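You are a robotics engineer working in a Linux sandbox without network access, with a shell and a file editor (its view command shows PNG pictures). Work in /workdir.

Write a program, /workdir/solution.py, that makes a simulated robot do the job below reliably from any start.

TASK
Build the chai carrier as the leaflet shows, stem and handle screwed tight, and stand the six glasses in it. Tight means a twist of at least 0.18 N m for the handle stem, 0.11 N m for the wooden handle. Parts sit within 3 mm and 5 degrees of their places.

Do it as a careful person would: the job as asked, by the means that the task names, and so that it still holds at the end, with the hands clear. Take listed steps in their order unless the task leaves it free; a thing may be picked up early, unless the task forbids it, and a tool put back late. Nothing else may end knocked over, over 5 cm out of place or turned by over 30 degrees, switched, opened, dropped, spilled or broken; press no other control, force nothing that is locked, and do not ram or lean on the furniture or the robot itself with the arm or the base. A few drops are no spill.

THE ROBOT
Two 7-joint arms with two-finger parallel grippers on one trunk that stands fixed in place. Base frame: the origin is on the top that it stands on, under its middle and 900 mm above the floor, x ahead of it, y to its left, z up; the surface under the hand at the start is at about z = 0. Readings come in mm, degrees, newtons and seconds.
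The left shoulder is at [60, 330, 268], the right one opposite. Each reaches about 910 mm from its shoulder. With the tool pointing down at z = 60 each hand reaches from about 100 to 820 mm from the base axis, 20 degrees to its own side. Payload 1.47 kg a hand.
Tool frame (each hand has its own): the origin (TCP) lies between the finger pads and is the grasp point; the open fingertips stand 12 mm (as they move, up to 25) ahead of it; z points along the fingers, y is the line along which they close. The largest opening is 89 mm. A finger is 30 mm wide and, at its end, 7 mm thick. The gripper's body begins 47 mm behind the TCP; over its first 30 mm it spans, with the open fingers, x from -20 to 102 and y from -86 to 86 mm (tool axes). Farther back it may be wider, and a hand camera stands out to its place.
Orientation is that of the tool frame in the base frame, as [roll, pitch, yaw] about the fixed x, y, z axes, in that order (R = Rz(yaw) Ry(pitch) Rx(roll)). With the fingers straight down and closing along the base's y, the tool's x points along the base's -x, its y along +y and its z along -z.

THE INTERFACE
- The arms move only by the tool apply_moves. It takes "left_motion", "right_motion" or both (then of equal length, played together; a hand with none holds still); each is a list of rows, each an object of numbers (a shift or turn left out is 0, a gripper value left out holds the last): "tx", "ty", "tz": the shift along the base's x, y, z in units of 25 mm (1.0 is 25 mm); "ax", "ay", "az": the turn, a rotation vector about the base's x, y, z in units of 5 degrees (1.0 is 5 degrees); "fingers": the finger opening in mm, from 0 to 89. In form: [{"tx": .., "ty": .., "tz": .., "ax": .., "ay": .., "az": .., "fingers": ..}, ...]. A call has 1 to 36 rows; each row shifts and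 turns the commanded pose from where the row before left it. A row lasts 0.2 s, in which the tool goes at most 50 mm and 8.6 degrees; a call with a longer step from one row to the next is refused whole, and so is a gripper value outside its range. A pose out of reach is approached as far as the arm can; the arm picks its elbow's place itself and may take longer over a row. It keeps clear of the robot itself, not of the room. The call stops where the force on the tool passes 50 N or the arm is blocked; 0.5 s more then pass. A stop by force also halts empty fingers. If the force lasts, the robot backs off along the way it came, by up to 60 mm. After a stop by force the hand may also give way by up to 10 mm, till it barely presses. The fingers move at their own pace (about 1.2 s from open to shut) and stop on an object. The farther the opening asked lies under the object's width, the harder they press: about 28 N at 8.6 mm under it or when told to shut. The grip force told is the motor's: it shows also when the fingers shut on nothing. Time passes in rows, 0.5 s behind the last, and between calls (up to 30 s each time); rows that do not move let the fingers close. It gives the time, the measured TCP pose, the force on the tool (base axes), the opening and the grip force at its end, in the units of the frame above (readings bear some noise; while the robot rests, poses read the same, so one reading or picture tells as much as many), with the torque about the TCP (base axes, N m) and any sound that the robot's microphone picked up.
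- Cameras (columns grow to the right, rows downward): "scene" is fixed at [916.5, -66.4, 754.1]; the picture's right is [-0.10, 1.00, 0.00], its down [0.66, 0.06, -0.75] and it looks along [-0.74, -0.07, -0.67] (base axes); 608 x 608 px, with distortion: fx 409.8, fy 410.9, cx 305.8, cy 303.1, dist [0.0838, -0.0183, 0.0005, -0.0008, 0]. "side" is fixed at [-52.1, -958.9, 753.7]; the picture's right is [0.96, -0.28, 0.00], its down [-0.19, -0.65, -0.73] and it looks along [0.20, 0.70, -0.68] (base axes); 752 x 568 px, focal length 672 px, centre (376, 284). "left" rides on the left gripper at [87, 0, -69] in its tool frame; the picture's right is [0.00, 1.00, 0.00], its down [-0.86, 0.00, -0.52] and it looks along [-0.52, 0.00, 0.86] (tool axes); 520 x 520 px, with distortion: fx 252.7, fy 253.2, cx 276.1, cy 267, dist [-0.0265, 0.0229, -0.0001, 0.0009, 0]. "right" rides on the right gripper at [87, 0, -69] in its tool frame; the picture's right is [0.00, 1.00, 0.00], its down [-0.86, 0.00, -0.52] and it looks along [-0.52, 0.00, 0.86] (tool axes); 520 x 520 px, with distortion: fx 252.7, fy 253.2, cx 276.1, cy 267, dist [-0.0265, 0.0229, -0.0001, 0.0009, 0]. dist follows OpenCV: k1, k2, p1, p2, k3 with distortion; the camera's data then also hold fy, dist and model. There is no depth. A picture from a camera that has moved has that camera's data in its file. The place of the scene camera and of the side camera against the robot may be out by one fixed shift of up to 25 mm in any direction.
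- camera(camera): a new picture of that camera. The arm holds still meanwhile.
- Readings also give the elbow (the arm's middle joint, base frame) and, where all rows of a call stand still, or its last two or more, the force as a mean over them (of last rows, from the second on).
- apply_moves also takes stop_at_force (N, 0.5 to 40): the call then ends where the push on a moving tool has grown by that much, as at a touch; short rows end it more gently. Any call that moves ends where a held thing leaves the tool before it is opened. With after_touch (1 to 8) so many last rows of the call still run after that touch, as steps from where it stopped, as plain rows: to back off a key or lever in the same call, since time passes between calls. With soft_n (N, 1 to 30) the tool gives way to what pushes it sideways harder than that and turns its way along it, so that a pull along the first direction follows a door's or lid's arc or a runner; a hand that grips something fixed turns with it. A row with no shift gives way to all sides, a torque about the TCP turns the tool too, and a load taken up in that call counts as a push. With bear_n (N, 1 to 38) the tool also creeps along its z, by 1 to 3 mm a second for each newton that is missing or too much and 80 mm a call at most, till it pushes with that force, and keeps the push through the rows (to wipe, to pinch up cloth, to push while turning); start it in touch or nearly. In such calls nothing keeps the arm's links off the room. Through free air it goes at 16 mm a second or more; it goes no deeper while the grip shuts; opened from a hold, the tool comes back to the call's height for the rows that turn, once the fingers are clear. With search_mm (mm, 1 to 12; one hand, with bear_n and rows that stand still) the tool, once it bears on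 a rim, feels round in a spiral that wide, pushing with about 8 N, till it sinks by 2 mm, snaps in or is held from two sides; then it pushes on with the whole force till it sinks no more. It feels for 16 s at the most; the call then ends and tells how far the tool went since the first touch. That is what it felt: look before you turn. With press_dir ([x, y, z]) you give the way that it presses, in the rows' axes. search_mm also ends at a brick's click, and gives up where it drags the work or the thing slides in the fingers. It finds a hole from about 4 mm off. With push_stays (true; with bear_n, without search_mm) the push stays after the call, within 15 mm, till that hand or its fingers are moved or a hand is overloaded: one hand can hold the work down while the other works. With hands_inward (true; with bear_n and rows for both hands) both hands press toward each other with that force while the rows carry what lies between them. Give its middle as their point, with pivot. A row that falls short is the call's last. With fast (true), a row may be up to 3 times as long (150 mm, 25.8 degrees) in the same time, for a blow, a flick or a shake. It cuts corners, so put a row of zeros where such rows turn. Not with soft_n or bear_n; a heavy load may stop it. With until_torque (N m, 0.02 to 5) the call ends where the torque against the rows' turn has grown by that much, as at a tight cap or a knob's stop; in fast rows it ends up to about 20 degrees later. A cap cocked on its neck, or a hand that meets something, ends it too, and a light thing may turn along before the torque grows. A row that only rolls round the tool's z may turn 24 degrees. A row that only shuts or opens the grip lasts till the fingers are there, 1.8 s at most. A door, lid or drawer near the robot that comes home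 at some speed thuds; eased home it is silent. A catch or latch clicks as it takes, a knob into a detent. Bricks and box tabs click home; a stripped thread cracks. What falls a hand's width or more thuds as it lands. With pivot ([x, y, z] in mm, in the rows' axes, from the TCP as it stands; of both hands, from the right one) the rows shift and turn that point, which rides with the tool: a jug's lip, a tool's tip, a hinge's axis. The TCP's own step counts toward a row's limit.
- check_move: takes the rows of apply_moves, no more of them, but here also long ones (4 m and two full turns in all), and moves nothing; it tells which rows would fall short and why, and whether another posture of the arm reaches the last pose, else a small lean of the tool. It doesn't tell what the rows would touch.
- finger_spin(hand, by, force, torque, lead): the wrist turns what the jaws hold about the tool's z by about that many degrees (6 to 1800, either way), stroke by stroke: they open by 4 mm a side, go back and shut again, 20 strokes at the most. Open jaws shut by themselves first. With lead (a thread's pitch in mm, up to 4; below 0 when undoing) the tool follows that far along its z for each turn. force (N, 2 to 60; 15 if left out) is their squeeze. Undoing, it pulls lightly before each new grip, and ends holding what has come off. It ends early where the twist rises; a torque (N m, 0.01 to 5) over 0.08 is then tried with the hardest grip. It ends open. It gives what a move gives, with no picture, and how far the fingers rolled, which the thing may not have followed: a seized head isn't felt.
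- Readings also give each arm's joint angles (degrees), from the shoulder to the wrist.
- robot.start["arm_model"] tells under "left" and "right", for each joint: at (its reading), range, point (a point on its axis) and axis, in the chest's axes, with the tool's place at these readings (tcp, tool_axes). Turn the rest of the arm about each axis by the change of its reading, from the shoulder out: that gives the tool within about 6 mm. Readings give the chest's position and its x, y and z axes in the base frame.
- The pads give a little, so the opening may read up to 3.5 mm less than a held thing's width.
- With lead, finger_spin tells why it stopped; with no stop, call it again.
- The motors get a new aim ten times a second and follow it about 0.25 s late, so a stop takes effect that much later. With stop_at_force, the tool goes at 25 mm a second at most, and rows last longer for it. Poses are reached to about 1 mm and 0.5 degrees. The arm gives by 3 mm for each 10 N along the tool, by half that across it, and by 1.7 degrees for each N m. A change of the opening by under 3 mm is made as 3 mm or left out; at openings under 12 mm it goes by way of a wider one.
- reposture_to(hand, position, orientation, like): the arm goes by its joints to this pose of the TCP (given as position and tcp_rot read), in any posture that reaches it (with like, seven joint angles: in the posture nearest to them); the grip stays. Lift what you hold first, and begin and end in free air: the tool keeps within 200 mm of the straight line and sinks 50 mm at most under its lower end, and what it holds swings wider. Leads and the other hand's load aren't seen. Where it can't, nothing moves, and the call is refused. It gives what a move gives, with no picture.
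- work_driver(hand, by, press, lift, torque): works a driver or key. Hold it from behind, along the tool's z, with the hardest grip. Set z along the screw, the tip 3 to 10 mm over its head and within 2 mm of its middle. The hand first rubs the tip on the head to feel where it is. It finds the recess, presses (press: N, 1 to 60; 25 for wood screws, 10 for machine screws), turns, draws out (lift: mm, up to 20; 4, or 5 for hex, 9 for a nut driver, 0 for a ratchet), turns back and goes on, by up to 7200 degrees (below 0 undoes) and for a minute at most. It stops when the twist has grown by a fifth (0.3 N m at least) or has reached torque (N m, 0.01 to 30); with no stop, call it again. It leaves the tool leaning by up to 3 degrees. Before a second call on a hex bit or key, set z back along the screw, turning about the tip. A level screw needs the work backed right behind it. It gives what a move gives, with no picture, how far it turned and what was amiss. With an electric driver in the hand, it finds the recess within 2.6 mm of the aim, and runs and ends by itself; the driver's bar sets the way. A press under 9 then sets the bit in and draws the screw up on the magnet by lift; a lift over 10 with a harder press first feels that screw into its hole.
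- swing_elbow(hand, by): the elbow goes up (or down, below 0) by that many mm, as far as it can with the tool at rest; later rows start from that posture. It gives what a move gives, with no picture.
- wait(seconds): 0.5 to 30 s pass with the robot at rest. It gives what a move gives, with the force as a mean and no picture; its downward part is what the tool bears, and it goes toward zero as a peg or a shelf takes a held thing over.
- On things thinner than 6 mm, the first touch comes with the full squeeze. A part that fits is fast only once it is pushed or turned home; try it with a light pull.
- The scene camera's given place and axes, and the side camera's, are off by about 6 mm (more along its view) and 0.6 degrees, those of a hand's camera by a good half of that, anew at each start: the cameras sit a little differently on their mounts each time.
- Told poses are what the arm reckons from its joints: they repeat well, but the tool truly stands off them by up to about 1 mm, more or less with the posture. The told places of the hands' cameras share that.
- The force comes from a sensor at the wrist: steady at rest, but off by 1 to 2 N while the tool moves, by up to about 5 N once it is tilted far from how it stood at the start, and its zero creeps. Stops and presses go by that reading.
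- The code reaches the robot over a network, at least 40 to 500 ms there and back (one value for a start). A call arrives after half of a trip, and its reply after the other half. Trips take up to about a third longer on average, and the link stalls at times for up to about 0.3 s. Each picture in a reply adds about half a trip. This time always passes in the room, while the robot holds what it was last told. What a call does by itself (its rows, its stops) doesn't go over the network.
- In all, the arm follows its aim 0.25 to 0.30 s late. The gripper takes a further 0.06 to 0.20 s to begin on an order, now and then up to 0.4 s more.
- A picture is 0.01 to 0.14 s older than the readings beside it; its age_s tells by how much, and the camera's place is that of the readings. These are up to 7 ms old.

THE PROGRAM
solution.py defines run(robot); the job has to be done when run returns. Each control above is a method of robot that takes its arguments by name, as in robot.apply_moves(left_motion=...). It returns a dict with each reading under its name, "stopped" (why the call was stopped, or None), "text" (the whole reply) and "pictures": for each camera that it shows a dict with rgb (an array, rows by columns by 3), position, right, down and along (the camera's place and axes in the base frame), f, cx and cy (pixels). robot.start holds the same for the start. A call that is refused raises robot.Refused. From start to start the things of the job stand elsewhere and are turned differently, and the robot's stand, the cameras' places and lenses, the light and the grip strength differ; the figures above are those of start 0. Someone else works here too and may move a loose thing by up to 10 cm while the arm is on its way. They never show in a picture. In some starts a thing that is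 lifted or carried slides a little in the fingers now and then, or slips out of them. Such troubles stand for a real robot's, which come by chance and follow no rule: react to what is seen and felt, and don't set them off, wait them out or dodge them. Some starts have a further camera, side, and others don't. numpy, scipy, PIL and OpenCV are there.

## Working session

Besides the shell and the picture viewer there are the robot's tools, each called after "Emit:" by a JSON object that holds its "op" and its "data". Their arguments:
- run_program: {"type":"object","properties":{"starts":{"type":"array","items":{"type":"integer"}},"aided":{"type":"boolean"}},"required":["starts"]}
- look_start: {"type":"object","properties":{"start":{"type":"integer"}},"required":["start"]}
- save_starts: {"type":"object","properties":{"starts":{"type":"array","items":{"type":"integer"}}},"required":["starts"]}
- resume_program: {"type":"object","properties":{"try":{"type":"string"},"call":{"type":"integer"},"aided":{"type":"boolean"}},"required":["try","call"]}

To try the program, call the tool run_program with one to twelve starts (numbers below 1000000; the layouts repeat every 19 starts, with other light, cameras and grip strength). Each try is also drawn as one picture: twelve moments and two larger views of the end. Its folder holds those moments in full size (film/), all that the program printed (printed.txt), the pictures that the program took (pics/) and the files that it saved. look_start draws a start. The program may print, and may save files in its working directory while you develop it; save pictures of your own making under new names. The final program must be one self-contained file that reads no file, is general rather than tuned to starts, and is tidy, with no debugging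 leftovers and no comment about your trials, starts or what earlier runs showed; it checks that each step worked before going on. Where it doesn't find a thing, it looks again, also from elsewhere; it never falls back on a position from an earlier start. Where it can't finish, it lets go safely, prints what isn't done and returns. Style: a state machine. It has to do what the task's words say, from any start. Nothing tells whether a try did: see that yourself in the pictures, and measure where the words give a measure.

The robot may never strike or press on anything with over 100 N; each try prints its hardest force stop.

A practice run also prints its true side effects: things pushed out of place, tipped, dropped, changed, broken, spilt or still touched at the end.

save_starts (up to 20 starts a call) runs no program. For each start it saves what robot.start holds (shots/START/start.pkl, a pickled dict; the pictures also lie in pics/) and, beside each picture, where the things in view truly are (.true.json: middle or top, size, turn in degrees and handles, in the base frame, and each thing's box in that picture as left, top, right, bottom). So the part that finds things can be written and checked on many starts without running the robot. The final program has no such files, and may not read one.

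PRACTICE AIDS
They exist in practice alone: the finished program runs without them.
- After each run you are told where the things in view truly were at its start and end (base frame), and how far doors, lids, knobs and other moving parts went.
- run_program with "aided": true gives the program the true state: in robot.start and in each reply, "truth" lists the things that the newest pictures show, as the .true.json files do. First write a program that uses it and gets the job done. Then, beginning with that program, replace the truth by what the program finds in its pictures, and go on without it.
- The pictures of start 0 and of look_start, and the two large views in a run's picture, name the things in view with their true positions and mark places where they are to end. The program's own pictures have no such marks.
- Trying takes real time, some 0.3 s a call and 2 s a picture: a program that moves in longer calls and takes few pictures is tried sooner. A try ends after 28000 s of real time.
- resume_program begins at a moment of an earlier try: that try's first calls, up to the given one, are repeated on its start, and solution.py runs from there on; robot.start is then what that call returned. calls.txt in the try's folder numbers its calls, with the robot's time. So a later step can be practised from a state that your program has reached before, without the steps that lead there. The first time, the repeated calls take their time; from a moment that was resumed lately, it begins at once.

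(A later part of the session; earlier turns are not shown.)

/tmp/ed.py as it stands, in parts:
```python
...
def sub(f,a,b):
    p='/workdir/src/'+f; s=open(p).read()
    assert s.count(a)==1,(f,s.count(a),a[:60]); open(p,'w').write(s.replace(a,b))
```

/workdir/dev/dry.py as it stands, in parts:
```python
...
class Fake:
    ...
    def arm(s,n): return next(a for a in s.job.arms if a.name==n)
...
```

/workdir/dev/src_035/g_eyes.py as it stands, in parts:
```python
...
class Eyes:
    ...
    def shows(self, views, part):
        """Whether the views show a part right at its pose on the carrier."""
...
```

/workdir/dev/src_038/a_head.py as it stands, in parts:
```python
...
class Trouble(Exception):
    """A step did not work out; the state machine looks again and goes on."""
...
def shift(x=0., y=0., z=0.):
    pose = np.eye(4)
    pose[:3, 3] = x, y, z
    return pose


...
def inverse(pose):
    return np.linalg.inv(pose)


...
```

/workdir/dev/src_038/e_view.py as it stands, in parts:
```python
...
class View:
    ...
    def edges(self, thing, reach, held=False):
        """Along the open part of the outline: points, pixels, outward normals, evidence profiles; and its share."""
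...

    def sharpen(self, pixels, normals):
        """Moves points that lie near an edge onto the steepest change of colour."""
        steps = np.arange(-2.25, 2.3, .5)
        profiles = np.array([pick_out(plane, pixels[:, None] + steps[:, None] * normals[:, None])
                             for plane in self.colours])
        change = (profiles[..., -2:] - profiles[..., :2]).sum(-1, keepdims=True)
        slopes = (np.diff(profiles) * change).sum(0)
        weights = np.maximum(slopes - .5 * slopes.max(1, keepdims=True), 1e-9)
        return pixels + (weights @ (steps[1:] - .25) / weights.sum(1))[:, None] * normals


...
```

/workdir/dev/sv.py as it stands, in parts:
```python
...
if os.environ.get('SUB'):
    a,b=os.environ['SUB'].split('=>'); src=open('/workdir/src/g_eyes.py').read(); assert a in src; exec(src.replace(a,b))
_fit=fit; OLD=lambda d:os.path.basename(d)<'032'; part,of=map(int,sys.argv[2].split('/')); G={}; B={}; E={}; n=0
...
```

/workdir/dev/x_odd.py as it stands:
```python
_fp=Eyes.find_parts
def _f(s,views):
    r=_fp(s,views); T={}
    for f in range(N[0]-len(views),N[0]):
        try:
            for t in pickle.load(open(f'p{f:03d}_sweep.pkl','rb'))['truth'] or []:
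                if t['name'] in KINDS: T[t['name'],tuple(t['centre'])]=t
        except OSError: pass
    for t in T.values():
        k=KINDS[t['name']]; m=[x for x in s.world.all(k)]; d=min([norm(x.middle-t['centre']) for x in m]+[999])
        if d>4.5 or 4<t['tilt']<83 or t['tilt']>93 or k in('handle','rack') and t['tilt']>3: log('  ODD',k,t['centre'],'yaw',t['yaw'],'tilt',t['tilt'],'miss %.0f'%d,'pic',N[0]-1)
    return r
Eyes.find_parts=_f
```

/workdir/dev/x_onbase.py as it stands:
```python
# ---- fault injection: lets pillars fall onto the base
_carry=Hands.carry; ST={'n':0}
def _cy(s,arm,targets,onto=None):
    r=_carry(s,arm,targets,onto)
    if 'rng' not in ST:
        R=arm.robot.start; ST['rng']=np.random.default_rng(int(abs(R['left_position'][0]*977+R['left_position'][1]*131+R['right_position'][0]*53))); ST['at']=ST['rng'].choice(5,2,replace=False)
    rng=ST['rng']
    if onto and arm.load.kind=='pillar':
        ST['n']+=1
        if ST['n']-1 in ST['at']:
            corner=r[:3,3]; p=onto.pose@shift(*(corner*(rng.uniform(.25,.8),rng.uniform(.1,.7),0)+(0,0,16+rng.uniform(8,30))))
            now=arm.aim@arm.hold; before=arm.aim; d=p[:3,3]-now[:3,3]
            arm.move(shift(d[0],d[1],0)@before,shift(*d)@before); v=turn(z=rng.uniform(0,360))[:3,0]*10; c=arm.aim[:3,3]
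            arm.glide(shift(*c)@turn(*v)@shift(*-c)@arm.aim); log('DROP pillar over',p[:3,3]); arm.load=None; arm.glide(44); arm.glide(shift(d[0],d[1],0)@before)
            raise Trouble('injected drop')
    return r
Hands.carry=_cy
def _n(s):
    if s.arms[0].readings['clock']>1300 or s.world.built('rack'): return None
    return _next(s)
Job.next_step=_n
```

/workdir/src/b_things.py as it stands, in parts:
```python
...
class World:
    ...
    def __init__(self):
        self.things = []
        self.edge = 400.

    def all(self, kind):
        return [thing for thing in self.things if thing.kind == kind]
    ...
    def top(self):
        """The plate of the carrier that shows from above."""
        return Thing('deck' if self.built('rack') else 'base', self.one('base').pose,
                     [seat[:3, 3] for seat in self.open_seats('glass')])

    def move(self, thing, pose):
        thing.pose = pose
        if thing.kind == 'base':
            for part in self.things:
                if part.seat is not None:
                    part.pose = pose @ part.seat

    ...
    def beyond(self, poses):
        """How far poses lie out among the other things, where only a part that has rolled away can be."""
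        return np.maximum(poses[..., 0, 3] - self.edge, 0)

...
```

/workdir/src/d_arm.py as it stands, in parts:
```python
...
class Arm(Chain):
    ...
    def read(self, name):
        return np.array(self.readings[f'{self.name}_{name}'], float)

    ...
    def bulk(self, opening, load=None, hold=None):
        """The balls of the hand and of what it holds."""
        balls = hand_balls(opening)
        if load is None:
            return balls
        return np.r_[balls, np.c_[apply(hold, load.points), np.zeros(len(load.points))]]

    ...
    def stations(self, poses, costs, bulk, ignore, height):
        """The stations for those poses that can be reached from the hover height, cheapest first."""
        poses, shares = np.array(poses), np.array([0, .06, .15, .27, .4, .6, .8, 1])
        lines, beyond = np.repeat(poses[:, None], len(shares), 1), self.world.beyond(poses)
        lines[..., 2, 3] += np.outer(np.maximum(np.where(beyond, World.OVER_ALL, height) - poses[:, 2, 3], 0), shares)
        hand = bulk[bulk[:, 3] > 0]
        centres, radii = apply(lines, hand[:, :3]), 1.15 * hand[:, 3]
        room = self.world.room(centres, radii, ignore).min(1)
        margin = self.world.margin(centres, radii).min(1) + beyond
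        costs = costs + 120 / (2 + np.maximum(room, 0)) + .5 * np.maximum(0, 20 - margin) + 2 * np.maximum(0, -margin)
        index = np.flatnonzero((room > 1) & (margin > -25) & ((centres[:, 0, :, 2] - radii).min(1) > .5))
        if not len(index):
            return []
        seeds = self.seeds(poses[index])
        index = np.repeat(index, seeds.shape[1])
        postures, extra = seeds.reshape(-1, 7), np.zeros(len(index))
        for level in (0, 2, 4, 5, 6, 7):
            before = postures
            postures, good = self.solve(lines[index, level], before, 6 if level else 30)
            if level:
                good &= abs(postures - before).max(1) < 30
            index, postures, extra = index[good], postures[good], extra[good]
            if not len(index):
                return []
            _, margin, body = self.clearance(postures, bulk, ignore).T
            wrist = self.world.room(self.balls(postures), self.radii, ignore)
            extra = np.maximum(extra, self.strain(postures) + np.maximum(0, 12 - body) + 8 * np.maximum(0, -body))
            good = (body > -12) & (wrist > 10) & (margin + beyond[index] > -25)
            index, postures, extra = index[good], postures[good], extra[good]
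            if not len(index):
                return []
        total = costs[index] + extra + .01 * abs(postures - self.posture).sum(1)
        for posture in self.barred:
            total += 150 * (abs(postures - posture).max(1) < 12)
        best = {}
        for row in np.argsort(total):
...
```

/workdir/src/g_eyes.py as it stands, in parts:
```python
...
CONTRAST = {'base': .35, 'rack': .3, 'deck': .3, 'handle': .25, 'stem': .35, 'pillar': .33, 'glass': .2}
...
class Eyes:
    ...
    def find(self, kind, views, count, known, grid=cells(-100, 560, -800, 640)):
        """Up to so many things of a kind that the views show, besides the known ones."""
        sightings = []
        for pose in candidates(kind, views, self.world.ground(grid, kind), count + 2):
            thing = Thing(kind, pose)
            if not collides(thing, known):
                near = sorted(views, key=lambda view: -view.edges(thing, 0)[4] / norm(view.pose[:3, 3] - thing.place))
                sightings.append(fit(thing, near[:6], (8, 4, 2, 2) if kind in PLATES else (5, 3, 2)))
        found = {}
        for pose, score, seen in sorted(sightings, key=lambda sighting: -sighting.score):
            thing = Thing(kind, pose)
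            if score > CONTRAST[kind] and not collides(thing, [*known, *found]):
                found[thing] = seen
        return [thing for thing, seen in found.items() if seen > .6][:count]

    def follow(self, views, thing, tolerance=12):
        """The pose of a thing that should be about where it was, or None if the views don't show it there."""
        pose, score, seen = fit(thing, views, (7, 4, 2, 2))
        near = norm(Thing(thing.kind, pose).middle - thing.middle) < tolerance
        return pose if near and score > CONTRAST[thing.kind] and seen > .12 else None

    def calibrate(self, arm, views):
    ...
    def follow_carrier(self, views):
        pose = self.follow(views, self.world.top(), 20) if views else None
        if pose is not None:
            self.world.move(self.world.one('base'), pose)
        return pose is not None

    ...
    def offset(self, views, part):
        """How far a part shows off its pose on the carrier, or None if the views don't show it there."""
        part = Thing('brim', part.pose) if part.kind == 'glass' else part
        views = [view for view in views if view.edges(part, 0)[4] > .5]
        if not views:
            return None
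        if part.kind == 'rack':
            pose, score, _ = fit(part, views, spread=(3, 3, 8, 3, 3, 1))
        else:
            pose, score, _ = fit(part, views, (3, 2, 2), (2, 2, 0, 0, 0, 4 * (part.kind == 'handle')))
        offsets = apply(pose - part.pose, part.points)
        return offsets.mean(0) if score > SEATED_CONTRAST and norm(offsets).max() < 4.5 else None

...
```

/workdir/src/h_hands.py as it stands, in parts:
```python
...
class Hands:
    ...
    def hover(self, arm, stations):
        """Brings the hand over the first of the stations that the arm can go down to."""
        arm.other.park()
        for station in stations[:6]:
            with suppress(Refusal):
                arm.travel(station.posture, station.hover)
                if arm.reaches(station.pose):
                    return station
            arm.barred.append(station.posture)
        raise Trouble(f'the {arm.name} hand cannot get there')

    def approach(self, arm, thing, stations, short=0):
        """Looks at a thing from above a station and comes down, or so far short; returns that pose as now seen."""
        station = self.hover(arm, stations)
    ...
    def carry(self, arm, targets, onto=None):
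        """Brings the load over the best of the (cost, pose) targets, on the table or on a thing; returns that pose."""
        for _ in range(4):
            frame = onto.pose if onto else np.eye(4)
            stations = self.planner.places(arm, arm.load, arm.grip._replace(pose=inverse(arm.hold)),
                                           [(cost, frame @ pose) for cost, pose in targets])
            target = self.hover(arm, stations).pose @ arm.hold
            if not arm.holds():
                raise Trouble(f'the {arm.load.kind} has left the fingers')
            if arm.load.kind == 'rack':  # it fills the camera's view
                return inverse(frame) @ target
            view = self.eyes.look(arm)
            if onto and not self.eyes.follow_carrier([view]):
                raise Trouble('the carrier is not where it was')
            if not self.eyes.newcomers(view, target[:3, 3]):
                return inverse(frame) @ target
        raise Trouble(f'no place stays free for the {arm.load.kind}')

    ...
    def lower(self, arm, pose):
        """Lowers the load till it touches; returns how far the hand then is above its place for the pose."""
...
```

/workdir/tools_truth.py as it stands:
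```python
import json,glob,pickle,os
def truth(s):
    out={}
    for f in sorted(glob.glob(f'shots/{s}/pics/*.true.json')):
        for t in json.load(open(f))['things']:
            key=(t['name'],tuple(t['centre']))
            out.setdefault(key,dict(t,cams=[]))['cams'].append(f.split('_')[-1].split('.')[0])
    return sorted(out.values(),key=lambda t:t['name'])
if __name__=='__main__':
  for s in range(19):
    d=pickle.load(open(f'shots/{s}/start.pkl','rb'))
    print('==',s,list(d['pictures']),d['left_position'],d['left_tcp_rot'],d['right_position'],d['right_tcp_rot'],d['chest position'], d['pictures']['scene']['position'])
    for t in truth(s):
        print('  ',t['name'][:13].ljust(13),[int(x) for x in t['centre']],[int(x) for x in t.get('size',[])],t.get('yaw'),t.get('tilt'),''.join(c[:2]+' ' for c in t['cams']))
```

```bash
cd /workdir && sed -n '/^ 31[3-9]\./,/^ 32[4-9]\./p' runs/042_start237/moves.txt | cut -c1-200 | head -12; sed -n '/^ 44[0-9]\./,/^ 44[7-9]\./p' runs/042_start237/moves.txt | cut -c1-200 | head -8;  sed -n '/^ 85[0-9]\./,/^ 859\./p' runs/042_start241/moves.txt | cut -c1-200 | head -8; grep "^ 43[0-9]\.\|^ 44[0-6]\." runs/042_start237/log.txt | cut -c1-160
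```

```text
 314.4 reposture_to right 0 {} [ 301.7 -301.2  179.6] w 28.0 F [ 0.1  0.3 -0.4] T [-0.01, 0.09, -0.01] q [ -24.1  -27.2   -4.3  156.9   36.3   79.5 -137. ]  
 316.5 apply_moves right 5 {} [ 302.  -301.5   88.7] w 28.0 F [ 0.3 -0.1 -0.5] T [0.06, 0.1, 0.0] q [ -21.4  -13.3   -5.   162.9   44.8   62.2 -148.3]  
 319.0 apply_moves right 9 {'stop_at_force': 7} [ 302.8 -301.9   47.1] w 28.0 F [ 0.3  0.  -0.4] T [0.03, 0.09, 0.0] q [ -19.8   -3.    -4.8  162.1   51.    55.8 -156.6]  
 320.5 apply_moves right 1 {} [ 302.6 -301.9   47. ] w 14.0 F [ 0.1 -0.1 -0.4] T [0.04, 0.08, 0.0] q [ -19.8   -3.    -4.8  162.1   51.    55.8 -156.6]  
 322.2 apply_moves right 5 {} [ 302.7 -301.9   66.9] w 14.0 F [-0.1 -0.1 -1. ] T [0.03, 0.05, -0.03] q [ -20.4   -8.1   -5.1  162.7   47.8   58.6 -152.4]  
 323.7 apply_moves right 4 {} [ 301.7 -301.6  179.7] w 0.0 F [ 0.2  0.  -0.7] T [0.05, 0.11, -0.01] q [ -24.7  -30.    -4.5  159.    37.5   78.  -134.4] stopped in row 4 (right hand): the held thing l
 325.6 apply_moves right 4 {} [ 302.  -301.3  203.8] w 10.0 F [ 0.1  0.1 -0.9] T [0.09, 0.09, -0.02] q [ -24.7  -32.7   -5.   156.9   36.5   82.  -131.4]  
 441.7 apply_moves right 9 {'stop_at_force': 7} [ 430.3 -500.3   54.6] w 28.0 F [ 0.1 -0.5 -0.4] T [0.11, 0.06, 0.01] q [-34.7  12.7  -2.3 134.7  40.8  48.6  44.5]  
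 443.0 apply_moves right 1 {} [ 430.2 -500.3   54.6] w 14.0 F [-0.3 -0.2 -0.3] T [0.11, 0.05, 0.0] q [-34.7  12.6  -2.3 134.7  40.8  48.6  44.5]  
 444.7 apply_moves right 5 {} [ 429.4 -501.    74.4] w 14.0 F [ 0.  -0.2 -1.1] T [0.07, 0.05, -0.01] q [-34.6   9.7  -2.9 134.7  39.   51.   46.7]  
 446.2 apply_moves right 4 {} [ 429.8 -500.2  177.6] w 0.0 F [ 0.   0.2 -0.3] T [0.02, 0.05, -0.03] q [-34.5  -2.5  -4.5 130.6  31.7  64.6  57.3] stopped in row 4 (right hand): the held thing left the
 448.1 apply_moves right 4 {} [ 429.6 -499.9  201.8] w 10.0 F [ 0.3  0.  -0.6] T [0.05, 0.08, 0.0] q [-34.6  -4.5  -4.7 128.7  30.5  68.   59.3]  
 449.1 apply_moves right 2 {} [ 429.8 -499.9  240. ] w 10.0 F [ 0.1 -0.1 -0.6] T [0.07, 0.05, -0.01] q [-34.6  -7.   -5.  125.1  29.1  73.4  62.4]  
 451.4 reposture_to right 0 {} [  71.2 -652.3  348.4] w 10.0 F [-0.1  0.1 -0.4] T [-0.02, 0.0, -0.02] q [-85.1 -30.2  -2.2 125.1  -1.1  85.    1.2]  
 455.3 reposture_to left 0 {} [330.6 379.9 380. ] w 38.0 F [-0.4  0.4  0.9] T [-0.05, -0.09, 0.02] q [-50.4 -30.4  29.3 114.1   8.2 106.6 155.1]  
 850.8 apply_moves right 5 {} [285.1 -35.   88.7] w 28.1 F [-0.5  0.9 -1.6] T [-0.03, 0.11, 0.05] q [  28.2   10.8    3.   134.8   43.9   65.7 -145.7]  
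 853.5 apply_moves right 9 {'stop_at_force': 7} [285.6 -34.9  46.6] w 28.1 F [-0.4  1.3 -1.5] T [-0.07, 0.12, 0.08] q [  28.2   17.2    3.7  134.5   46.    60.7 -150. ]  
 855.1 apply_moves right 1 {} [285.6 -34.9  46.7] w 13.9 F [-0.3  1.1 -1.5] T [-0.03, 0.13, 0.04] q [  28.2   17.2    3.7  134.6   46.    60.7 -150. ]  
 857.0 apply_moves right 5 {} [284.9 -35.3  66.7] w 13.9 F [-0.2  1.2 -2.3] T [-0.06, 0.16, 0.07] q [  28.    13.9    3.6  135.    44.9   62.9 -147.9]  
 858.8 apply_moves right 4 {} [285.4 -35.1 179.8] w 0.0 F [-0.3  1.2 -1.6] T [-0.05, 0.13, 0.06] q [  26.4   -0.7    3.3  132.1   40.3   77.  -136.7] stopped in row 4 (right hand): the held thing left
 860.9 apply_moves right 4 {} [285.8 -35.  204.5] w 9.9 F [ 0.2  1.4 -1.8] T [-0.07, 0.21, 0.1] q [  26.2   -2.9    3.1  130.3   39.6   80.3 -134.5]  
 862.1 apply_moves right 2 {} [285.  -35.4 240.4] w 9.9 F [-0.3  1.2 -1.4] T [-0.06, 0.11, 0.07] q [  25.8   -5.9    2.9  127.7   39.    85.  -131.3]  
 864.5 reposture_to right 0 {} [ 386.  -424.7  283.3] w 9.9 F [ 0.1  0.  -0.4] T [-0.01, 0.03, 0.0] q [-29.1 -17.9  -0.4 126.3  19.1  84.9 -65.1]  
 433.0   picture 46 confirm
 433.0   follow base[ 295. -253.   39.] moved [0.2 0. ] true-est [-1.  -0.4 -0. ] yaw -160.0 est 20.0 tilt 0 score 0.72 seen 0.44
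 433.0   shows pillar[ 209. -361.   36.] True score 0.33 [ 0.5 -0.1  0. ] true-est [-0.8  0.7 -0. ] yaw -18.0 est 170.0 tilt 0
 433.0 fit_part
 433.0 grasp pillar[ 430. -500.   36.] plan(65,right,g30)
 437.3   picture 47 grasp
 437.3   follow pillar[ 430. -500.   36.] moved [-0.4 -0.6] true-est [-0.8  0.7  0. ] yaw 90.0 est -23.4 tilt 0 score 0.53 seen 1.00
 443.0   grasped w 14.0 hold [24.8  0.  41.8] F [-0.3 -0.2 -0.3] q [-34.7  12.6  -2.3 134.7  40.8  48.6  44.5]
 446.2   EVENT apply_moves stopped in row 4 (right hand): the held thing left the tool; the commanded pose is now the measured one [] [ 429.8 -500.2  177.6]
 446.2 TROUBLE in fit_part : stopped in row 4 (right hand): the held thing left the tool; the commanded pose is now the measured one
 446.2 recover
```

```bash
cd /workdir && cat > /tmp/e1.py <<'EOF'
exec(open('/tmp/ed.py').read())
sub('h_hands.py', """            if onto and not self.eyes.follow_carrier([view]):
""", """            if onto and view.shows(self.world.top()) > .15 and not self.eyes.follow_carrier([view]):
""")
sub('e_view.py', """    def sharpen(self, pixels, normals):
""", """    def shows(self, thing):
        \"\"\"The share of a thing's outline that is in view.\"\"\"
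        return self.edges(thing, 0)[4]

    def sharpen(self, pixels, normals):
""")
sub('g_eyes.py', "-view.edges(thing, 0)[4] / norm", "-view.shows(thing) / norm")
sub('g_eyes.py', "if view.edges(part, 0)[4] > .5]", "if view.shows(part) > .5]")
sub('g_eyes.py', """        return pose if near and score > CONTRAST[thing.kind] and seen > .12 else None
""", """        shiny = thing.pieces[0].material == 'brass'
        return pose if near and score > CONTRAST[thing.kind] * (.7 if shiny else 1) and seen > .12 else None
""")
sub('b_things.py', """        self.edge = 400.
""", """        self.edge = 400.
        self.leeway = 25  # how far the hand may reach in among the other things behind the edge
""")
sub('d_arm.py', "(room > 1) & (margin > -25) & ((centres[:, 0, :, 2] - radii).min(1) > .5))", "(room > 1) & (margin > -leeway) & ((centres[:, 0, :, 2] - radii).min(1) > .5))")
sub('d_arm.py', "(margin + beyond[index] > -25)", "(margin + beyond[index] > -leeway)")
sub('d_arm.py', """        hand = bulk[bulk[:, 3] > 0]
""", """        hand, leeway = bulk[bulk[:, 3] > 0], self.world.leeway
""")
sub('h_hands.py', """            arm.barred.append(station.posture)
            raise Trouble(f'the hand is stopped on its way down to the {thing.kind}')
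""", """            arm.barred.append(station.posture)
            if self.world.beyond(pose):
                self.world.leeway = 3
            raise Trouble(f'the hand is stopped on its way down to the {thing.kind}')
""")
EOF
python /tmp/e1.py; ./build.sh dev/x_log.py dev/x_odd.py dev/x_onbase.py; awk 'length>120{print FILENAME": "FNR}' src/*.py; cat dev/dry.py | head -40
```

```text
1833 solution.py
# kinematic dry run of the whole job: no pictures, no forces.  dry.py SEED...   (seed<19: true layout; else scattered)
exec(open('/workdir/dev/off.py').read()); sys.path.insert(0,'/workdir'); os.chdir('/workdir')
from tools_truth import truth
np.set_printoptions(precision=0); import warnings; warnings.simplefilter('ignore')
V=int(os.environ.get('V',0)); FAULT=os.environ.get('F','')
def fill(w,T):
    for t in T:
        if t['name'] not in KINDS: continue
        k=KINDS[t['name']]; P=true_pose(t); w.things.append(Thing(k,P))
        if k=='rack': w.things.append(Thing('rest',P@shift(z=-20)))
        if k in('pillar','handle'): w.things.append(Thing('board',shift(*P[:2,3])@turn(z=90))); w.edge=P[0,3]+25
def gap(t,others):
    p=apply(t.pose,np.concatenate([rims(q,96) for q in t.pieces])); p=np.r_[p,p*(1,1,0)+(0,0,8),p*(1,1,0)+(0,0,22)]
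    return min(o.distance(p).min() for o in others if o is not t)
def scatter(w,t,rng,trunk,pose,g):
    for _ in range(3000):
        t.pose=pose(); m=t.middle
        if gap(t,w.things+trunk)>g and m[0]>15 and norm(m[:2])>120: return True
class Fake:
    class Refused(Exception): pass
    def __init__(s,n):
        s.start=pickle.load(open(f'/workdir/shots/{n%19}/start.pkl','rb')); s.t=0; s.width={'left':0,'right':0}
    def arm(s,n): return next(a for a in s.job.arms if a.name==n)
    def reply(s,a,q,w=None,stopped=None):
        P=a.poses(q[None])[0]; n=a.name
        return {n+'_position':P[:3,3],n+'_tcp_rot':Rotation.from_matrix(P[:3,:3]).as_euler('xyz',degrees=True),n+'_joint angles':q,n+'_gripper_width':a.opening if w is None else w,'stopped':stopped}
    def reposture_to(s,hand,position,orientation,like):
        a=s.arm(hand); P=shift(*position); P[:3,:3]=Rotation.from_euler('xyz',orientation,degrees=True).as_matrix()
        q,ok=a.solve(P[None],np.array([like])); s.t+=1+abs(q[0]-a.posture).max()/40
        if not ok[0]: raise s.Refused('ik')
        return s.reply(a,q[0])
    def follow(s,k):
        n='left' if 'left_motion' in k else 'right'; a=s.arm(n); q=a.posture[None]; P=a.aim.copy(); w=a.opening
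        for r in k[n+'_motion']:
            if 'fingers' in r: w=max(r['fingers'],s.width[n]); s.t+=.8; continue
            P[:3,3]+=[25*r[x] for x in('tx','ty','tz')]; P[:3,:3]=turn(*[5*r[x] for x in('ax','ay','az')])[:3,:3]@P[:3,:3]; s.t+=.2
            q2,ok=a.solve(P[None],q,6)
            if abs(q2-q).max()>40 or norm(a.poses(q2)[0][:3,3]-P[:3,3])>2 or a.clearance(q2,a.bulk(w),[])[0,2]<-14: return a,q[0],w,False
            q=q2
        return a,q[0],w,True
```

```bash
cd /workdir && sed -n 40,100p dev/dry.py
```

```text
        return a,q[0],w,True
    def apply_moves(s,**k): a,q,w,ok=s.follow(k); s.t+=1; return s.reply(a,q,w)
    def check_move(s,**k): return {'text':'' if s.follow(k)[3] else 'fall short'}
def d(t): return f"{t.kind}{t.middle[:2]}{'' if t.upright else '_'}"
def play(seed):
    r=Fake(seed); j=r.job=Job(r); w=j.world; fill(w,truth(seed%19)); rng=np.random.default_rng(seed); ev=[]; trunk=j.arms[0].trunk
    def say(*a):
        ev.append(' '.join(map(str,a)))
        if V: print('  ',ev[-1])
    if seed>=19:
        movable=w.loose('glass','stem'); w.things=[t for t in w.things if t not in movable]; b=w.one('base'); B=b.pose.copy()
        def bp():
            P=shift(rng.uniform(190,310),B[1,3]+rng.uniform(-30,60))@turn(z=rng.choice([0,90,90])+rng.normal()*12)
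            return P if apply(P,b.points)[:,0].max()<w.edge-30 else shift(-999)
        if not scatter(w,b,rng,trunk,bp,6): b.pose=B
        for t in movable: t.pose=shift(2000); w.things.append(t)
        for t in w.loose('glass','stem'):
            xy=lambda:(rng.uniform(20,w.edge-25),rng.uniform(-330,330))
            scatter(w,t,rng,trunk,(lambda:shift(*xy())) if t.kind=='glass' else (lambda:lying('stem',xy(),rng.uniform(0,360))),30)
    E=j.eyes; E.look=lambda a:setattr(r,'t',r.t+1); E.follow=lambda v,t,*a,**k:t.pose; E.follow_carrier=lambda *a,**k:True; E.offset=lambda *a:np.zeros(3); E.newcomers=E.inspect=lambda *a,**k:False
    def survey():
        r.t+=50
        for a in j.arms: a.park()
        return j.next_step() if w.built('pillar') else j.clear_site
    j.survey=survey; H=j.hands; faults=[FAULT] if FAULT else []
    g0=H.grasp; H.gauge=lambda a,pose:H.lower(a,shift(z=6)@shift(*9*a.aim[:3,1])@pose)
    def grasp(t,plan):
        r.width[plan.arm.name]=min(plan.grip.width,plan.grip.opening); g0(t,plan)
        if plan.cost>130 or V: say('grasp',d(t),plan.arm.name,'cost %.0f'%plan.cost,'grip %.0f'%plan.grip.cost,plan.arm.posture if V else '')
    H.grasp=grasp; p0=H.pick
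    def pick(t,plan):
        p0(t,plan)
        if t.kind in faults and rng.random()<(.3 if t.kind in('glass','pillar') else 1):
            faults.remove(t.kind); c=t.place[:2].copy() if rng.random()<.7 else w.one('base').place[:2]; plan.arm.load=None; r.width[plan.arm.name]=0
            def xy():
                p=c+rng.normal(size=2)*60; return min(p[0],w.edge+20),p[1]
            scatter(w,t,rng,trunk,lambda:lying(t.kind,xy(),rng.uniform(0,360)),2); say('DROP',d(t)); raise Trouble('dropped')
    H.pick=pick
    r0=H.roll_out
    def roll_out(t): r0(t); say('roll',d(t))
    H.roll_out=roll_out
    def screw(a):
        say('screw room',a.load.kind,a.name,a.roll_room(1),a.roll_room(-1)) if a.roll_room(1)+a.roll_room(-1)<270 or V else 0
        a.load.tight=True; r.t+=70
    H.screw=screw; s0=H.release
    def release(a,pose,seat=None):
        t=a.load; s0(a,pose,seat)
        if seat is None or V: say('put',d(t))
    H.release=release
    import io,contextlib; o=io.StringIO(); t0=time.time(); j.MOST_TROUBLES=4; j.MOST_STEPS=40
    with contextlib.redirect_stdout(o): pass
    P=print; out=[]
    globals()['print']=lambda *a,**k:(P(*a,**k) if a and a[0]=='  ' else out.append(' '.join(map(str,a))))
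    try: j.run()
    finally: globals()['print']=P
    ok=w.due() is None
    print(seed,'OK ' if ok else 'FAIL','sim %.0f cpu %.0f'%(r.t,time.time()-t0),'; '.join(ev[:14]) if not V else '',j.troubles or '','' if ok else out[0],flush=True); return j
if __name__=='__main__':
    for a in sys.argv[1:]:
        for s in (range(*map(int,a.split(':'))) if ':' in a else [int(a)]): play(s)
```

```bash
cd /workdir && python - <<'EOF'
s=open('dev/dry.py').read()
s=s.replace("    j.survey=survey;","    w.leeway=int(os.environ.get('L',25)); j.circle_base=lambda a:[]; H=j.hands; H.insert=lambda a,pose:(H.lower(a,shift(z=16)@pose),pose)[1]; H.meet_thread=lambda a,p:a.move(p@inverse(a.hold))\n    j.survey=survey;")
s=s.replace("E.look=lambda a:setattr(r,'t',r.t+1);","E.look=lambda a:type('V',(),{'shows':lambda s,t:1})();")
open('dev/dry.py','w').write(s)
EOF
export OMP_NUM_THREADS=1 OPENBLAS_NUM_THREADS=1; (L=3 timeout 550 python dev/dry.py 0:10 > /tmp/d0.txt 2>&1 &); L=3 timeout 550 python dev/dry.py 10:19 > /tmp/d1.txt 2>&1; sleep 20; cut -c1-220 /tmp/d0.txt /tmp/d1.txt
```

```text
0 OK  sim 771 cpu 21 put stem[185. 120.]_; put stem[275.  15.]  
1 OK  sim 826 cpu 25 put base[218. -33.]; put stem[200. 135.]; put handle[245. 165.]  
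2 OK  sim 808 cpu 19 put glass[260.  60.]; put base[ 308. -238.]; put stem[125. -90.]  
3 OK  sim 852 cpu 31 put stem[110. -90.]_; put stem[ 125. -105.]; put handle[305. 240.]  
4 OK  sim 796 cpu 22 put stem[350. -75.]_; put stem[ 380. -120.]  
5 OK  sim 818 cpu 26 put stem[380. 105.]_; put stem[335. 105.]; put handle[305. 135.]  
6 OK  sim 933 cpu 32 put glass[110. -75.]; put glass[410. -75.]; put glass[185. 105.]; put stem[320. 120.]_; put stem[290. 165.]  
10 OK  sim 787 cpu 16 put base[ 305. -239.]; put stem[140. -60.]  
11 OK  sim 755 cpu 18 put base[ 286. -195.]; put stem[110. -90.]  
12 OK  sim 751 cpu 21 grasp stem[ 148. -223.]_ left cost 202 grip 50 ; put stem[410. 195.]_; put stem[410. 135.]  
13 OK  sim 793 cpu 21 put base[210. -91.]; put stem[410. -30.]  
14 OK  sim 788 cpu 23 put stem[305.  90.]_; put stem[110. -90.]  
15 OK  sim 785 cpu 17 put stem[170. 105.]  
16 OK  sim 807 cpu 21 put stem[245. 180.]_; put stem[110. -45.]  
17 OK  sim 775 cpu 14 put base[ 314. -244.]; put stem[155. 135.]  
18 OK  sim 820 cpu 22 put glass[305.  45.]; put stem[215.  90.]_; put stem[245. 150.]  
```

```bash
cd /workdir && sleep 45; tail -3 /tmp/d0.txt | cut -c1-220
```

```text
7 OK  sim 801 cpu 19 put stem[140. 105.]_; put stem[170. 120.]  
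8 OK  sim 811 cpu 22 put base[ 274. -185.]; put stem[200. 135.]_; put stem[110. -90.]  
9 OK  sim 802 cpu 22 put base[ 294. -251.]; put stem[245. 180.]_; put stem[290. 180.]  
```

Emit:
{"op": "run_program", "data": {"starts": [240,241,242,243,244,245,246,247], "aided": true}}

```text
start 240: the program ran to its end; ended at 469 s after 299 calls; force stops 0; side effects: none; picture: runs/043_start240/film.png
truly, at the start (base frame, mm): carrier base middle [274.0, -200.0, 39.0], turned -90.0 degrees; glass rack middle [268.0, -524.0, 23.0], turned -79.0 degrees; brass pillar middle [429.0, -380.0, 36.0], turned 90.0 degrees; brass pillar middle [429.0, -420.0, 36.0], turned 90.0 degrees; brass pillar middle [429.0, -460.0, 36.0], turned 90.0 degrees; brass pillar middle [429.0, -500.0, 36.0], turned 90.0 degrees; chai glass middle [313.0, 267.0, 43.0], turned -5.0 degrees; chai glass middle [80.0, -85.0, 43.0], turned -47.0 degrees; chai glass middle [224.0, 102.0, 43.0], turned -76.0 degrees; chai glass middle [422.0, -269.0, 43.0], turned 34.0 degrees; chai glass middle [355.0, 33.0, 43.0], turned -130.0 degrees; chai glass middle [141.0, 61.0, 43.0], turned -80.0 degrees; handle stem middle [148.0, -223.0, 13.0], turned -125.0 degrees; wooden handle middle [429.0, -552.0, 32.0], turned 0.0 degrees; leaflet middle [592.0, -50.0, 133.0], turned -89.0 degrees; parts board middle [429.0, -470.0, 12.0], turned -90.0 degrees
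truly, at the end (base frame, mm): carrier base middle [274.0, -200.0, 39.0], turned -90.0 degrees; glass rack middle [275.0, -199.0, 59.0], turned 90.0 degrees; brass pillar middle [203.0, -317.0, 36.0], turned 56.0 degrees; brass pillar middle [346.0, -317.0, 36.0], turned 145.0 degrees; brass pillar middle [346.0, -81.0, 36.0], turned -170.0 degrees; brass pillar middle [202.0, -82.0, 36.0], turned -176.0 degrees; chai glass middle [313.0, 267.0, 43.0], turned -5.0 degrees; chai glass middle [80.0, -85.0, 43.0], turned -47.0 degrees; chai glass middle [224.0, 102.0, 43.0], turned -76.0 degrees; chai glass middle [422.0, -269.0, 43.0], turned 34.0 degrees; chai glass middle [355.0, 33.0, 43.0], turned -130.0 degrees; chai glass middle [141.0, 61.0, 43.0], turned -80.0 degrees; handle stem middle [213.0, 1.0, 45.0], turned -82.0 degrees; wooden handle middle [429.0, -552.0, 32.0], turned 0.0 degrees; parts board middle [429.0, -470.0, 12.0], turned -90.0 degrees; leaflet middle [592.0, -50.0, 133.0], turned -89.0 degrees
truly, parts that move: spray bottle trigger turns from 0 (shut) to 20 (open) degrees: -0 at the start, -0 to -0 on the way, -0 at the end
troubles 2

start 241: the program ran to its end; ended at 555 s after 299 calls; force stops 0; side effects: none; picture: runs/043_start241/film.png
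truly, at the start (base frame, mm): carrier base middle [198.0, -91.0, 39.0], turned -65.0 degrees; glass rack middle [263.0, -414.0, 23.0], turned -97.0 degrees; brass pillar middle [429.0, -280.0, 36.0], turned 90.0 degrees; brass pillar middle [429.0, -320.0, 36.0], turned 90.0 degrees; brass pillar middle [429.0, -360.0, 36.0], turned 90.0 degrees; brass pillar middle [429.0, -400.0, 36.0], turned 90.0 degrees; chai glass middle [389.0, -177.0, 43.0], turned 142.0 degrees; chai glass middle [314.0, 132.0, 43.0], turned -155.0 degrees; chai glass middle [411.0, 124.0, 43.0], turned -156.0 degrees; chai glass middle [341.0, 226.0, 43.0], turned -139.0 degrees; chai glass middle [96.0, 208.0, 43.0], turned 163.0 degrees; chai glass middle [195.0, 206.0, 43.0], turned 127.0 degrees; handle stem middle [394.0, -51.0, 13.0], turned 120.0 degrees; wooden handle middle [429.0, -452.0, 32.0], turned 0.0 degrees; leaflet middle [610.0, 55.0, 133.0], turned -91.0 degrees; spray bottle trigger middle [767.0, 6.0, 225.0], turned to -0.0 degrees (shut 0.0, open 20.0)
truly, at the end (base frame, mm): carrier base middle [210.0, -91.0, 39.0], turned -75.0 degrees; glass rack middle [210.0, -91.0, 59.0], turned 105.0 degrees; brass pillar middle [310.0, -187.0, 36.0], turned -1.0 degrees; brass pillar middle [171.0, -224.0, 36.0], turned 123.0 degrees; brass pillar middle [249.0, 41.0, 36.0], turned 148.0 degrees; brass pillar middle [110.0, 4.0, 36.0], turned -53.0 degrees; chai glass middle [389.0, -177.0, 43.0], turned 142.0 degrees; chai glass middle [314.0, 132.0, 43.0], turned -155.0 degrees; chai glass middle [411.0, 124.0, 43.0], turned -156.0 degrees; chai glass middle [341.0, 226.0, 43.0], turned -139.0 degrees; chai glass middle [96.0, 208.0, 43.0], turned 163.0 degrees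; chai glass middle [195.0, 206.0, 43.0], turned 127.0 degrees; handle stem middle [410.0, -30.0, 45.0], turned 150.0 degrees; wooden handle middle [429.0, -452.0, 32.0], turned 0.0 degrees; leaflet middle [610.0, 55.0, 133.0], turned -91.0 degrees; plate rest middle [263.0, -415.0, 10.0], turned -97.0 degrees
truly, parts that move: spray bottle trigger turns from 0 (shut) to 20 (open) degrees: -0 at the start, -0 to -0 on the way, -0 at the end
troubles 2

start 242: the program ran to its end; ended at 1090 s after 626 calls; force stops 0; side effects: none; picture: runs/043_start242/film.png
truly, at the start (base frame, mm): carrier base middle [276.0, -99.0, 39.0], turned -92.0 degrees; glass rack middle [262.0, -394.0, 23.0], turned -98.0 degrees; brass pillar middle [429.0, -280.0, 36.0], turned 90.0 degrees; brass pillar middle [429.0, -320.0, 36.0], turned 90.0 degrees; brass pillar middle [429.0, -360.0, 36.0], turned 90.0 degrees; brass pillar middle [429.0, -400.0, 36.0], turned 90.0 degrees; chai glass middle [333.0, 246.0, 43.0], turned 14.0 degrees; chai glass middle [193.0, 105.0, 43.0], turned 94.0 degrees; chai glass middle [406.0, 115.0, 43.0], turned -90.0 degrees; chai glass middle [420.0, -127.0, 43.0], turned 14.0 degrees; chai glass middle [422.0, 255.0, 43.0], turned 99.0 degrees; chai glass middle [109.0, 84.0, 43.0], turned -90.0 degrees; handle stem middle [113.0, -85.0, 13.0], turned -94.0 degrees; wooden handle middle [429.0, -452.0, 32.0], turned 0.0 degrees; leaflet middle [593.0, 65.0, 133.0], turned -87.0 degrees; spray bottle trigger middle [767.0, 6.0, 225.0], turned to -0.0 degrees (shut 0.0, open 20.0)
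truly, at the end (base frame, mm): carrier base middle [276.0, -99.0, 39.0], turned -92.0 degrees; glass rack middle [262.0, -394.0, 23.0], turned -98.0 degrees; brass pillar middle [124.0, -115.0, 7.0], turned -4.0 degrees; brass pillar middle [208.0, 21.0, 36.0], turned 121.0 degrees; brass pillar middle [344.0, -220.0, 36.0], turned 115.0 degrees; brass pillar middle [352.0, 16.0, 36.0], turned 24.0 degrees; chai glass middle [333.0, 246.0, 43.0], turned 14.0 degrees; chai glass middle [193.0, 105.0, 43.0], turned 94.0 degrees; chai glass middle [406.0, 115.0, 43.0], turned -90.0 degrees; chai glass middle [289.0, 149.0, 43.0], turned 79.0 degrees; chai glass middle [422.0, 255.0, 43.0], turned 99.0 degrees; chai glass middle [109.0, 84.0, 43.0], turned -90.0 degrees; handle stem middle [108.0, -89.0, 45.0], turned -7.0 degrees; wooden handle middle [429.0, -452.0, 32.0], turned 0.0 degrees
truly, parts that move: spray bottle trigger turns from 0 (shut) to 20 (open) degrees: -0 at the start, -0 to -0 on the way, -0 at the end
Not done: pillar (1), rack (1), stem (1), glass (6), handle (1), tightening the stem, tightening the handle
Last troubles: no loose pillar was found; no loose pillar was found; no loose pillar was found
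troubles 10

start 243: the program ran to its end; ended at 475 s after 276 calls; force stops 0; side effects: none; picture: runs/043_start243/film.png
truly, at the start (base frame, mm): carrier base middle [255.0, -114.0, 39.0], turned -83.0 degrees; glass rack middle [211.0, -417.0, 23.0], turned -94.0 degrees; brass pillar middle [429.0, -280.0, 36.0], turned 90.0 degrees; brass pillar middle [429.0, -320.0, 36.0], turned 90.0 degrees; brass pillar middle [429.0, -360.0, 36.0], turned 90.0 degrees; brass pillar middle [429.0, -400.0, 36.0], turned 90.0 degrees; chai glass middle [261.0, 97.0, 43.0], turned 105.0 degrees; chai glass middle [314.0, 233.0, 43.0], turned 57.0 degrees; chai glass middle [272.0, 357.0, 43.0], turned 153.0 degrees; chai glass middle [77.0, 141.0, 43.0], turned -77.0 degrees; chai glass middle [417.0, -53.0, 43.0], turned -53.0 degrees; chai glass middle [373.0, 82.0, 43.0], turned 102.0 degrees; handle stem middle [401.0, 313.0, 13.0], turned 80.0 degrees; wooden handle middle [429.0, -452.0, 32.0], turned 0.0 degrees; leaflet middle [604.0, 36.0, 133.0], turned -94.0 degrees; watering can middle [650.0, -320.0, 105.0], turned 160.0 degrees
truly, at the end (base frame, mm): carrier base middle [255.0, -114.0, 39.0], turned -83.0 degrees; glass rack middle [255.0, -114.0, 59.0], turned 97.0 degrees; brass pillar middle [198.0, -241.0, 36.0], turned 27.0 degrees; brass pillar middle [341.0, -223.0, 36.0], turned 106.0 degrees; brass pillar middle [312.0, 11.0, 36.0], turned 113.0 degrees; brass pillar middle [169.0, -6.0, 36.0], turned -129.0 degrees; chai glass middle [261.0, 97.0, 43.0], turned 105.0 degrees; chai glass middle [314.0, 233.0, 43.0], turned 57.0 degrees; chai glass middle [272.0, 357.0, 43.0], turned 153.0 degrees; chai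 glass middle [77.0, 141.0, 43.0], turned -77.0 degrees; chai glass middle [417.0, -53.0, 43.0], turned -53.0 degrees; chai glass middle [373.0, 82.0, 43.0], turned 102.0 degrees; handle stem middle [170.0, 105.0, 45.0], turned -91.0 degrees; wooden handle middle [429.0, -452.0, 32.0], turned 0.0 degrees; leaflet middle [604.0, 36.0, 133.0], turned -94.0 degrees; parts board middle [429.0, -370.0, 12.0], turned -90.0 degrees
troubles 2

start 244: the program ran to its end; ended at 472 s after 299 calls; force stops 0; side effects: none; picture: runs/043_start244/film.png
truly, at the start (base frame, mm): carrier base middle [274.0, -100.0, 39.0], turned -90.0 degrees; glass rack middle [244.0, -421.0, 23.0], turned -80.0 degrees; brass pillar middle [429.0, -280.0, 36.0], turned 90.0 degrees; brass pillar middle [429.0, -320.0, 36.0], turned 90.0 degrees; brass pillar middle [429.0, -360.0, 36.0], turned 90.0 degrees; brass pillar middle [429.0, -400.0, 36.0], turned 90.0 degrees; chai glass middle [207.0, 93.0, 43.0], turned -107.0 degrees; chai glass middle [98.0, -146.0, 43.0], turned 59.0 degrees; chai glass middle [421.0, -86.0, 43.0], turned 4.0 degrees; chai glass middle [371.0, 301.0, 43.0], turned -25.0 degrees; chai glass middle [358.0, 111.0, 43.0], turned 93.0 degrees; chai glass middle [122.0, 210.0, 43.0], turned -116.0 degrees; handle stem middle [293.0, 173.0, 13.0], turned -98.0 degrees; wooden handle middle [429.0, -452.0, 32.0], turned 0.0 degrees; leaflet middle [590.0, 34.0, 133.0], turned -83.0 degrees; spray bottle trigger middle [767.0, 6.0, 225.0], turned to -0.0 degrees (shut 0.0, open 20.0)
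truly, at the end (base frame, mm): carrier base middle [274.0, -100.0, 39.0], turned -90.0 degrees; glass rack middle [274.0, -100.0, 59.0], turned 90.0 degrees; brass pillar middle [202.0, 18.0, 36.0], turned 11.0 degrees; brass pillar middle [346.0, -217.0, 36.0], turned -9.0 degrees; brass pillar middle [346.0, 18.0, 36.0], turned 79.0 degrees; brass pillar middle [202.0, -217.0, 36.0], turned -117.0 degrees; chai glass middle [207.0, 93.0, 43.0], turned -107.0 degrees; chai glass middle [98.0, -146.0, 43.0], turned 59.0 degrees; chai glass middle [421.0, -86.0, 43.0], turned 4.0 degrees; chai glass middle [371.0, 301.0, 43.0], turned -25.0 degrees; chai glass middle [358.0, 111.0, 43.0], turned 93.0 degrees; chai glass middle [122.0, 210.0, 43.0], turned -116.0 degrees; handle stem middle [273.0, 194.0, 45.0], turned -20.0 degrees; wooden handle middle [429.0, -452.0, 32.0], turned 0.0 degrees; leaflet middle [590.0, 34.0, 133.0], turned -83.0 degrees; parts board middle [429.0, -370.0, 12.0], turned -90.0 degrees
truly, parts that move: spray bottle trigger turns from 0 (shut) to 20 (open) degrees: -0 at the start, -0 to -0 on the way, -0 at the end
troubles 2

start 245: the program ran to its end; ended at 494 s after 308 calls; force stops 0; side effects: none; picture: runs/043_start245/film.png
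truly, at the start (base frame, mm): carrier base middle [254.0, -256.0, 39.0], turned -88.0 degrees; glass rack middle [145.0, -587.0, 23.0], turned -60.0 degrees; brass pillar middle [377.0, -436.0, 36.0], turned 89.0 degrees; brass pillar middle [377.0, -476.0, 36.0], turned 89.0 degrees; brass pillar middle [377.0, -516.0, 36.0], turned 89.0 degrees; brass pillar middle [376.0, -556.0, 36.0], turned 89.0 degrees; chai glass middle [92.0, -198.0, 43.0], turned -150.0 degrees; chai glass middle [258.0, -64.0, 43.0], turned 12.0 degrees; chai glass middle [273.0, 43.0, 43.0], turned 103.0 degrees; chai glass middle [354.0, -52.0, 43.0], turned 140.0 degrees; chai glass middle [338.0, 133.0, 43.0], turned 34.0 degrees; chai glass middle [133.0, 27.0, 43.0], turned 140.0 degrees; handle stem middle [125.0, -84.0, 13.0], turned 52.0 degrees; wooden handle middle [376.0, -608.0, 32.0], turned -1.0 degrees; leaflet middle [529.0, -69.0, 133.0], turned -90.0 degrees; spray bottle trigger middle [718.0, -144.0, 225.0], turned to -0.0 degrees (shut 0.0, open 20.0)
truly, at the end (base frame, mm): carrier base middle [302.0, -232.0, 39.0], turned -88.0 degrees; glass rack middle [301.0, -231.0, 59.0], turned 92.0 degrees; brass pillar middle [377.0, -348.0, 36.0], turned 103.0 degrees; brass pillar middle [370.0, -112.0, 36.0], turned -107.0 degrees; brass pillar middle [233.0, -352.0, 36.0], turned -47.0 degrees; brass pillar middle [226.0, -116.0, 36.0], turned -90.0 degrees; chai glass middle [92.0, -198.0, 43.0], turned -150.0 degrees; chai glass middle [258.0, -64.0, 43.0], turned 12.0 degrees; chai glass middle [273.0, 43.0, 43.0], turned 103.0 degrees; chai glass middle [365.0, 15.0, 43.0], turned 148.0 degrees; chai glass middle [338.0, 133.0, 43.0], turned 34.0 degrees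; chai glass middle [133.0, 27.0, 43.0], turned 140.0 degrees; handle stem middle [154.0, 135.0, 45.0], turned 29.0 degrees; wooden handle middle [375.0, -608.0, 32.0], turned -1.0 degrees; leaflet middle [529.0, -69.0, 133.0], turned -90.0 degrees; parts board middle [376.0, -526.0, 12.0], turned -91.0 degrees
truly, parts that move: spray bottle trigger turns from 0 (shut) to 20 (open) degrees: -0 at the start, -0 to -0 on the way, -0 at the end
troubles 2

start 246: the program ran to its end; ended at 514 s after 322 calls; force stops 0; side effects: none; picture: runs/043_start246/film.png
truly, at the start (base frame, mm): carrier base middle [255.0, -117.0, 39.0], turned 169.0 degrees; glass rack middle [255.0, -385.0, 23.0], turned -77.0 degrees; brass pillar middle [429.0, -280.0, 36.0], turned 90.0 degrees; brass pillar middle [429.0, -320.0, 36.0], turned 90.0 degrees; brass pillar middle [429.0, -360.0, 36.0], turned 90.0 degrees; brass pillar middle [429.0, -400.0, 36.0], turned 90.0 degrees; chai glass middle [236.0, 109.0, 43.0], turned -179.0 degrees; chai glass middle [116.0, 50.0, 43.0], turned 38.0 degrees; chai glass middle [366.0, 122.0, 43.0], turned 179.0 degrees; chai glass middle [122.0, 215.0, 43.0], turned 45.0 degrees; chai glass middle [247.0, 285.0, 43.0], turned 82.0 degrees; chai glass middle [370.0, 221.0, 43.0], turned 111.0 degrees; handle stem middle [262.0, 189.0, 13.0], turned 146.0 degrees; wooden handle middle [429.0, -452.0, 32.0], turned 0.0 degrees; leaflet middle [580.0, 134.0, 133.0], turned -90.0 degrees; watering can middle [650.0, -320.0, 105.0], turned 160.0 degrees
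truly, at the end (base frame, mm): carrier base middle [255.0, -118.0, 39.0], turned 169.0 degrees; glass rack middle [256.0, -119.0, 59.0], turned -11.0 degrees; brass pillar middle [357.0, -212.0, 36.0], turned 44.0 degrees; brass pillar middle [385.0, -71.0, 36.0], turned 111.0 degrees; brass pillar middle [154.0, -24.0, 36.0], turned 66.0 degrees; brass pillar middle [126.0, -166.0, 36.0], turned -15.0 degrees; chai glass middle [305.0, 44.0, 43.0], turned 105.0 degrees; chai glass middle [116.0, 50.0, 43.0], turned 38.0 degrees; chai glass middle [366.0, 122.0, 43.0], turned 179.0 degrees; chai glass middle [122.0, 215.0, 43.0], turned 45.0 degrees; chai glass middle [247.0, 285.0, 43.0], turned 82.0 degrees; chai glass middle [370.0, 221.0, 43.0], turned 111.0 degrees; handle stem middle [244.0, 149.0, 45.0], turned 81.0 degrees; wooden handle middle [429.0, -452.0, 32.0], turned 0.0 degrees; parts board middle [429.0, -370.0, 12.0], turned -90.0 degrees; plate rest middle [255.0, -386.0, 10.0], turned -77.0 degrees
truly, parts that move: spray bottle trigger turns from 0 (shut) to 20 (open) degrees: -0 at the start, -0 to -0 on the way, -0 at the end
troubles 2

start 247: the program ran to its end; ended at 502 s after 310 calls; force stops 0; side effects: none; picture: runs/043_start247/film.png
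truly, at the start (base frame, mm): carrier base middle [274.0, -200.0, 39.0], turned -90.0 degrees; glass rack middle [235.0, -527.0, 23.0], turned -101.0 degrees; brass pillar middle [429.0, -380.0, 36.0], turned 90.0 degrees; brass pillar middle [429.0, -420.0, 36.0], turned 90.0 degrees; brass pillar middle [429.0, -460.0, 36.0], turned 90.0 degrees; brass pillar middle [429.0, -500.0, 36.0], turned 90.0 degrees; chai glass middle [25.0, -160.0, 43.0], turned -34.0 degrees; chai glass middle [417.0, -12.0, 43.0], turned 159.0 degrees; chai glass middle [178.0, -12.0, 43.0], turned -57.0 degrees; chai glass middle [397.0, 263.0, 43.0], turned 88.0 degrees; chai glass middle [278.0, 202.0, 43.0], turned 43.0 degrees; chai glass middle [322.0, 101.0, 43.0], turned -10.0 degrees; handle stem middle [420.0, -199.0, 13.0], turned 58.0 degrees; wooden handle middle [429.0, -552.0, 32.0], turned 0.0 degrees; leaflet middle [591.0, -21.0, 133.0], turned -91.0 degrees; spray bottle trigger middle [767.0, -94.0, 225.0], turned to -0.0 degrees (shut 0.0, open 20.0)
truly, at the end (base frame, mm): carrier base middle [273.0, -200.0, 39.0], turned -90.0 degrees; glass rack middle [273.0, -200.0, 59.0], turned 90.0 degrees; brass pillar middle [344.0, -82.0, 36.0], turned -170.0 degrees; brass pillar middle [202.0, -319.0, 36.0], turned 146.0 degrees; brass pillar middle [345.0, -318.0, 36.0], turned -97.0 degrees; brass pillar middle [200.0, -83.0, 36.0], turned 170.0 degrees; chai glass middle [25.0, -160.0, 43.0], turned -34.0 degrees; chai glass middle [417.0, -12.0, 43.0], turned 159.0 degrees; chai glass middle [178.0, -12.0, 43.0], turned -57.0 degrees; chai glass middle [397.0, 263.0, 43.0], turned 88.0 degrees; chai glass middle [278.0, 202.0, 43.0], turned 43.0 degrees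; chai glass middle [322.0, 101.0, 43.0], turned -10.0 degrees; handle stem middle [274.0, 17.0, 45.0], turned -75.0 degrees; wooden handle middle [429.0, -552.0, 32.0], turned 0.0 degrees; parts board middle [429.0, -470.0, 12.0], turned -90.0 degrees; plate rest middle [234.0, -528.0, 10.0], turned -101.0 degrees
truly, parts that move: spray bottle trigger turns from 0 (shut) to 20 (open) degrees: -0 at the start, -0 to -0 on the way, -0 at the end
troubles 2
```

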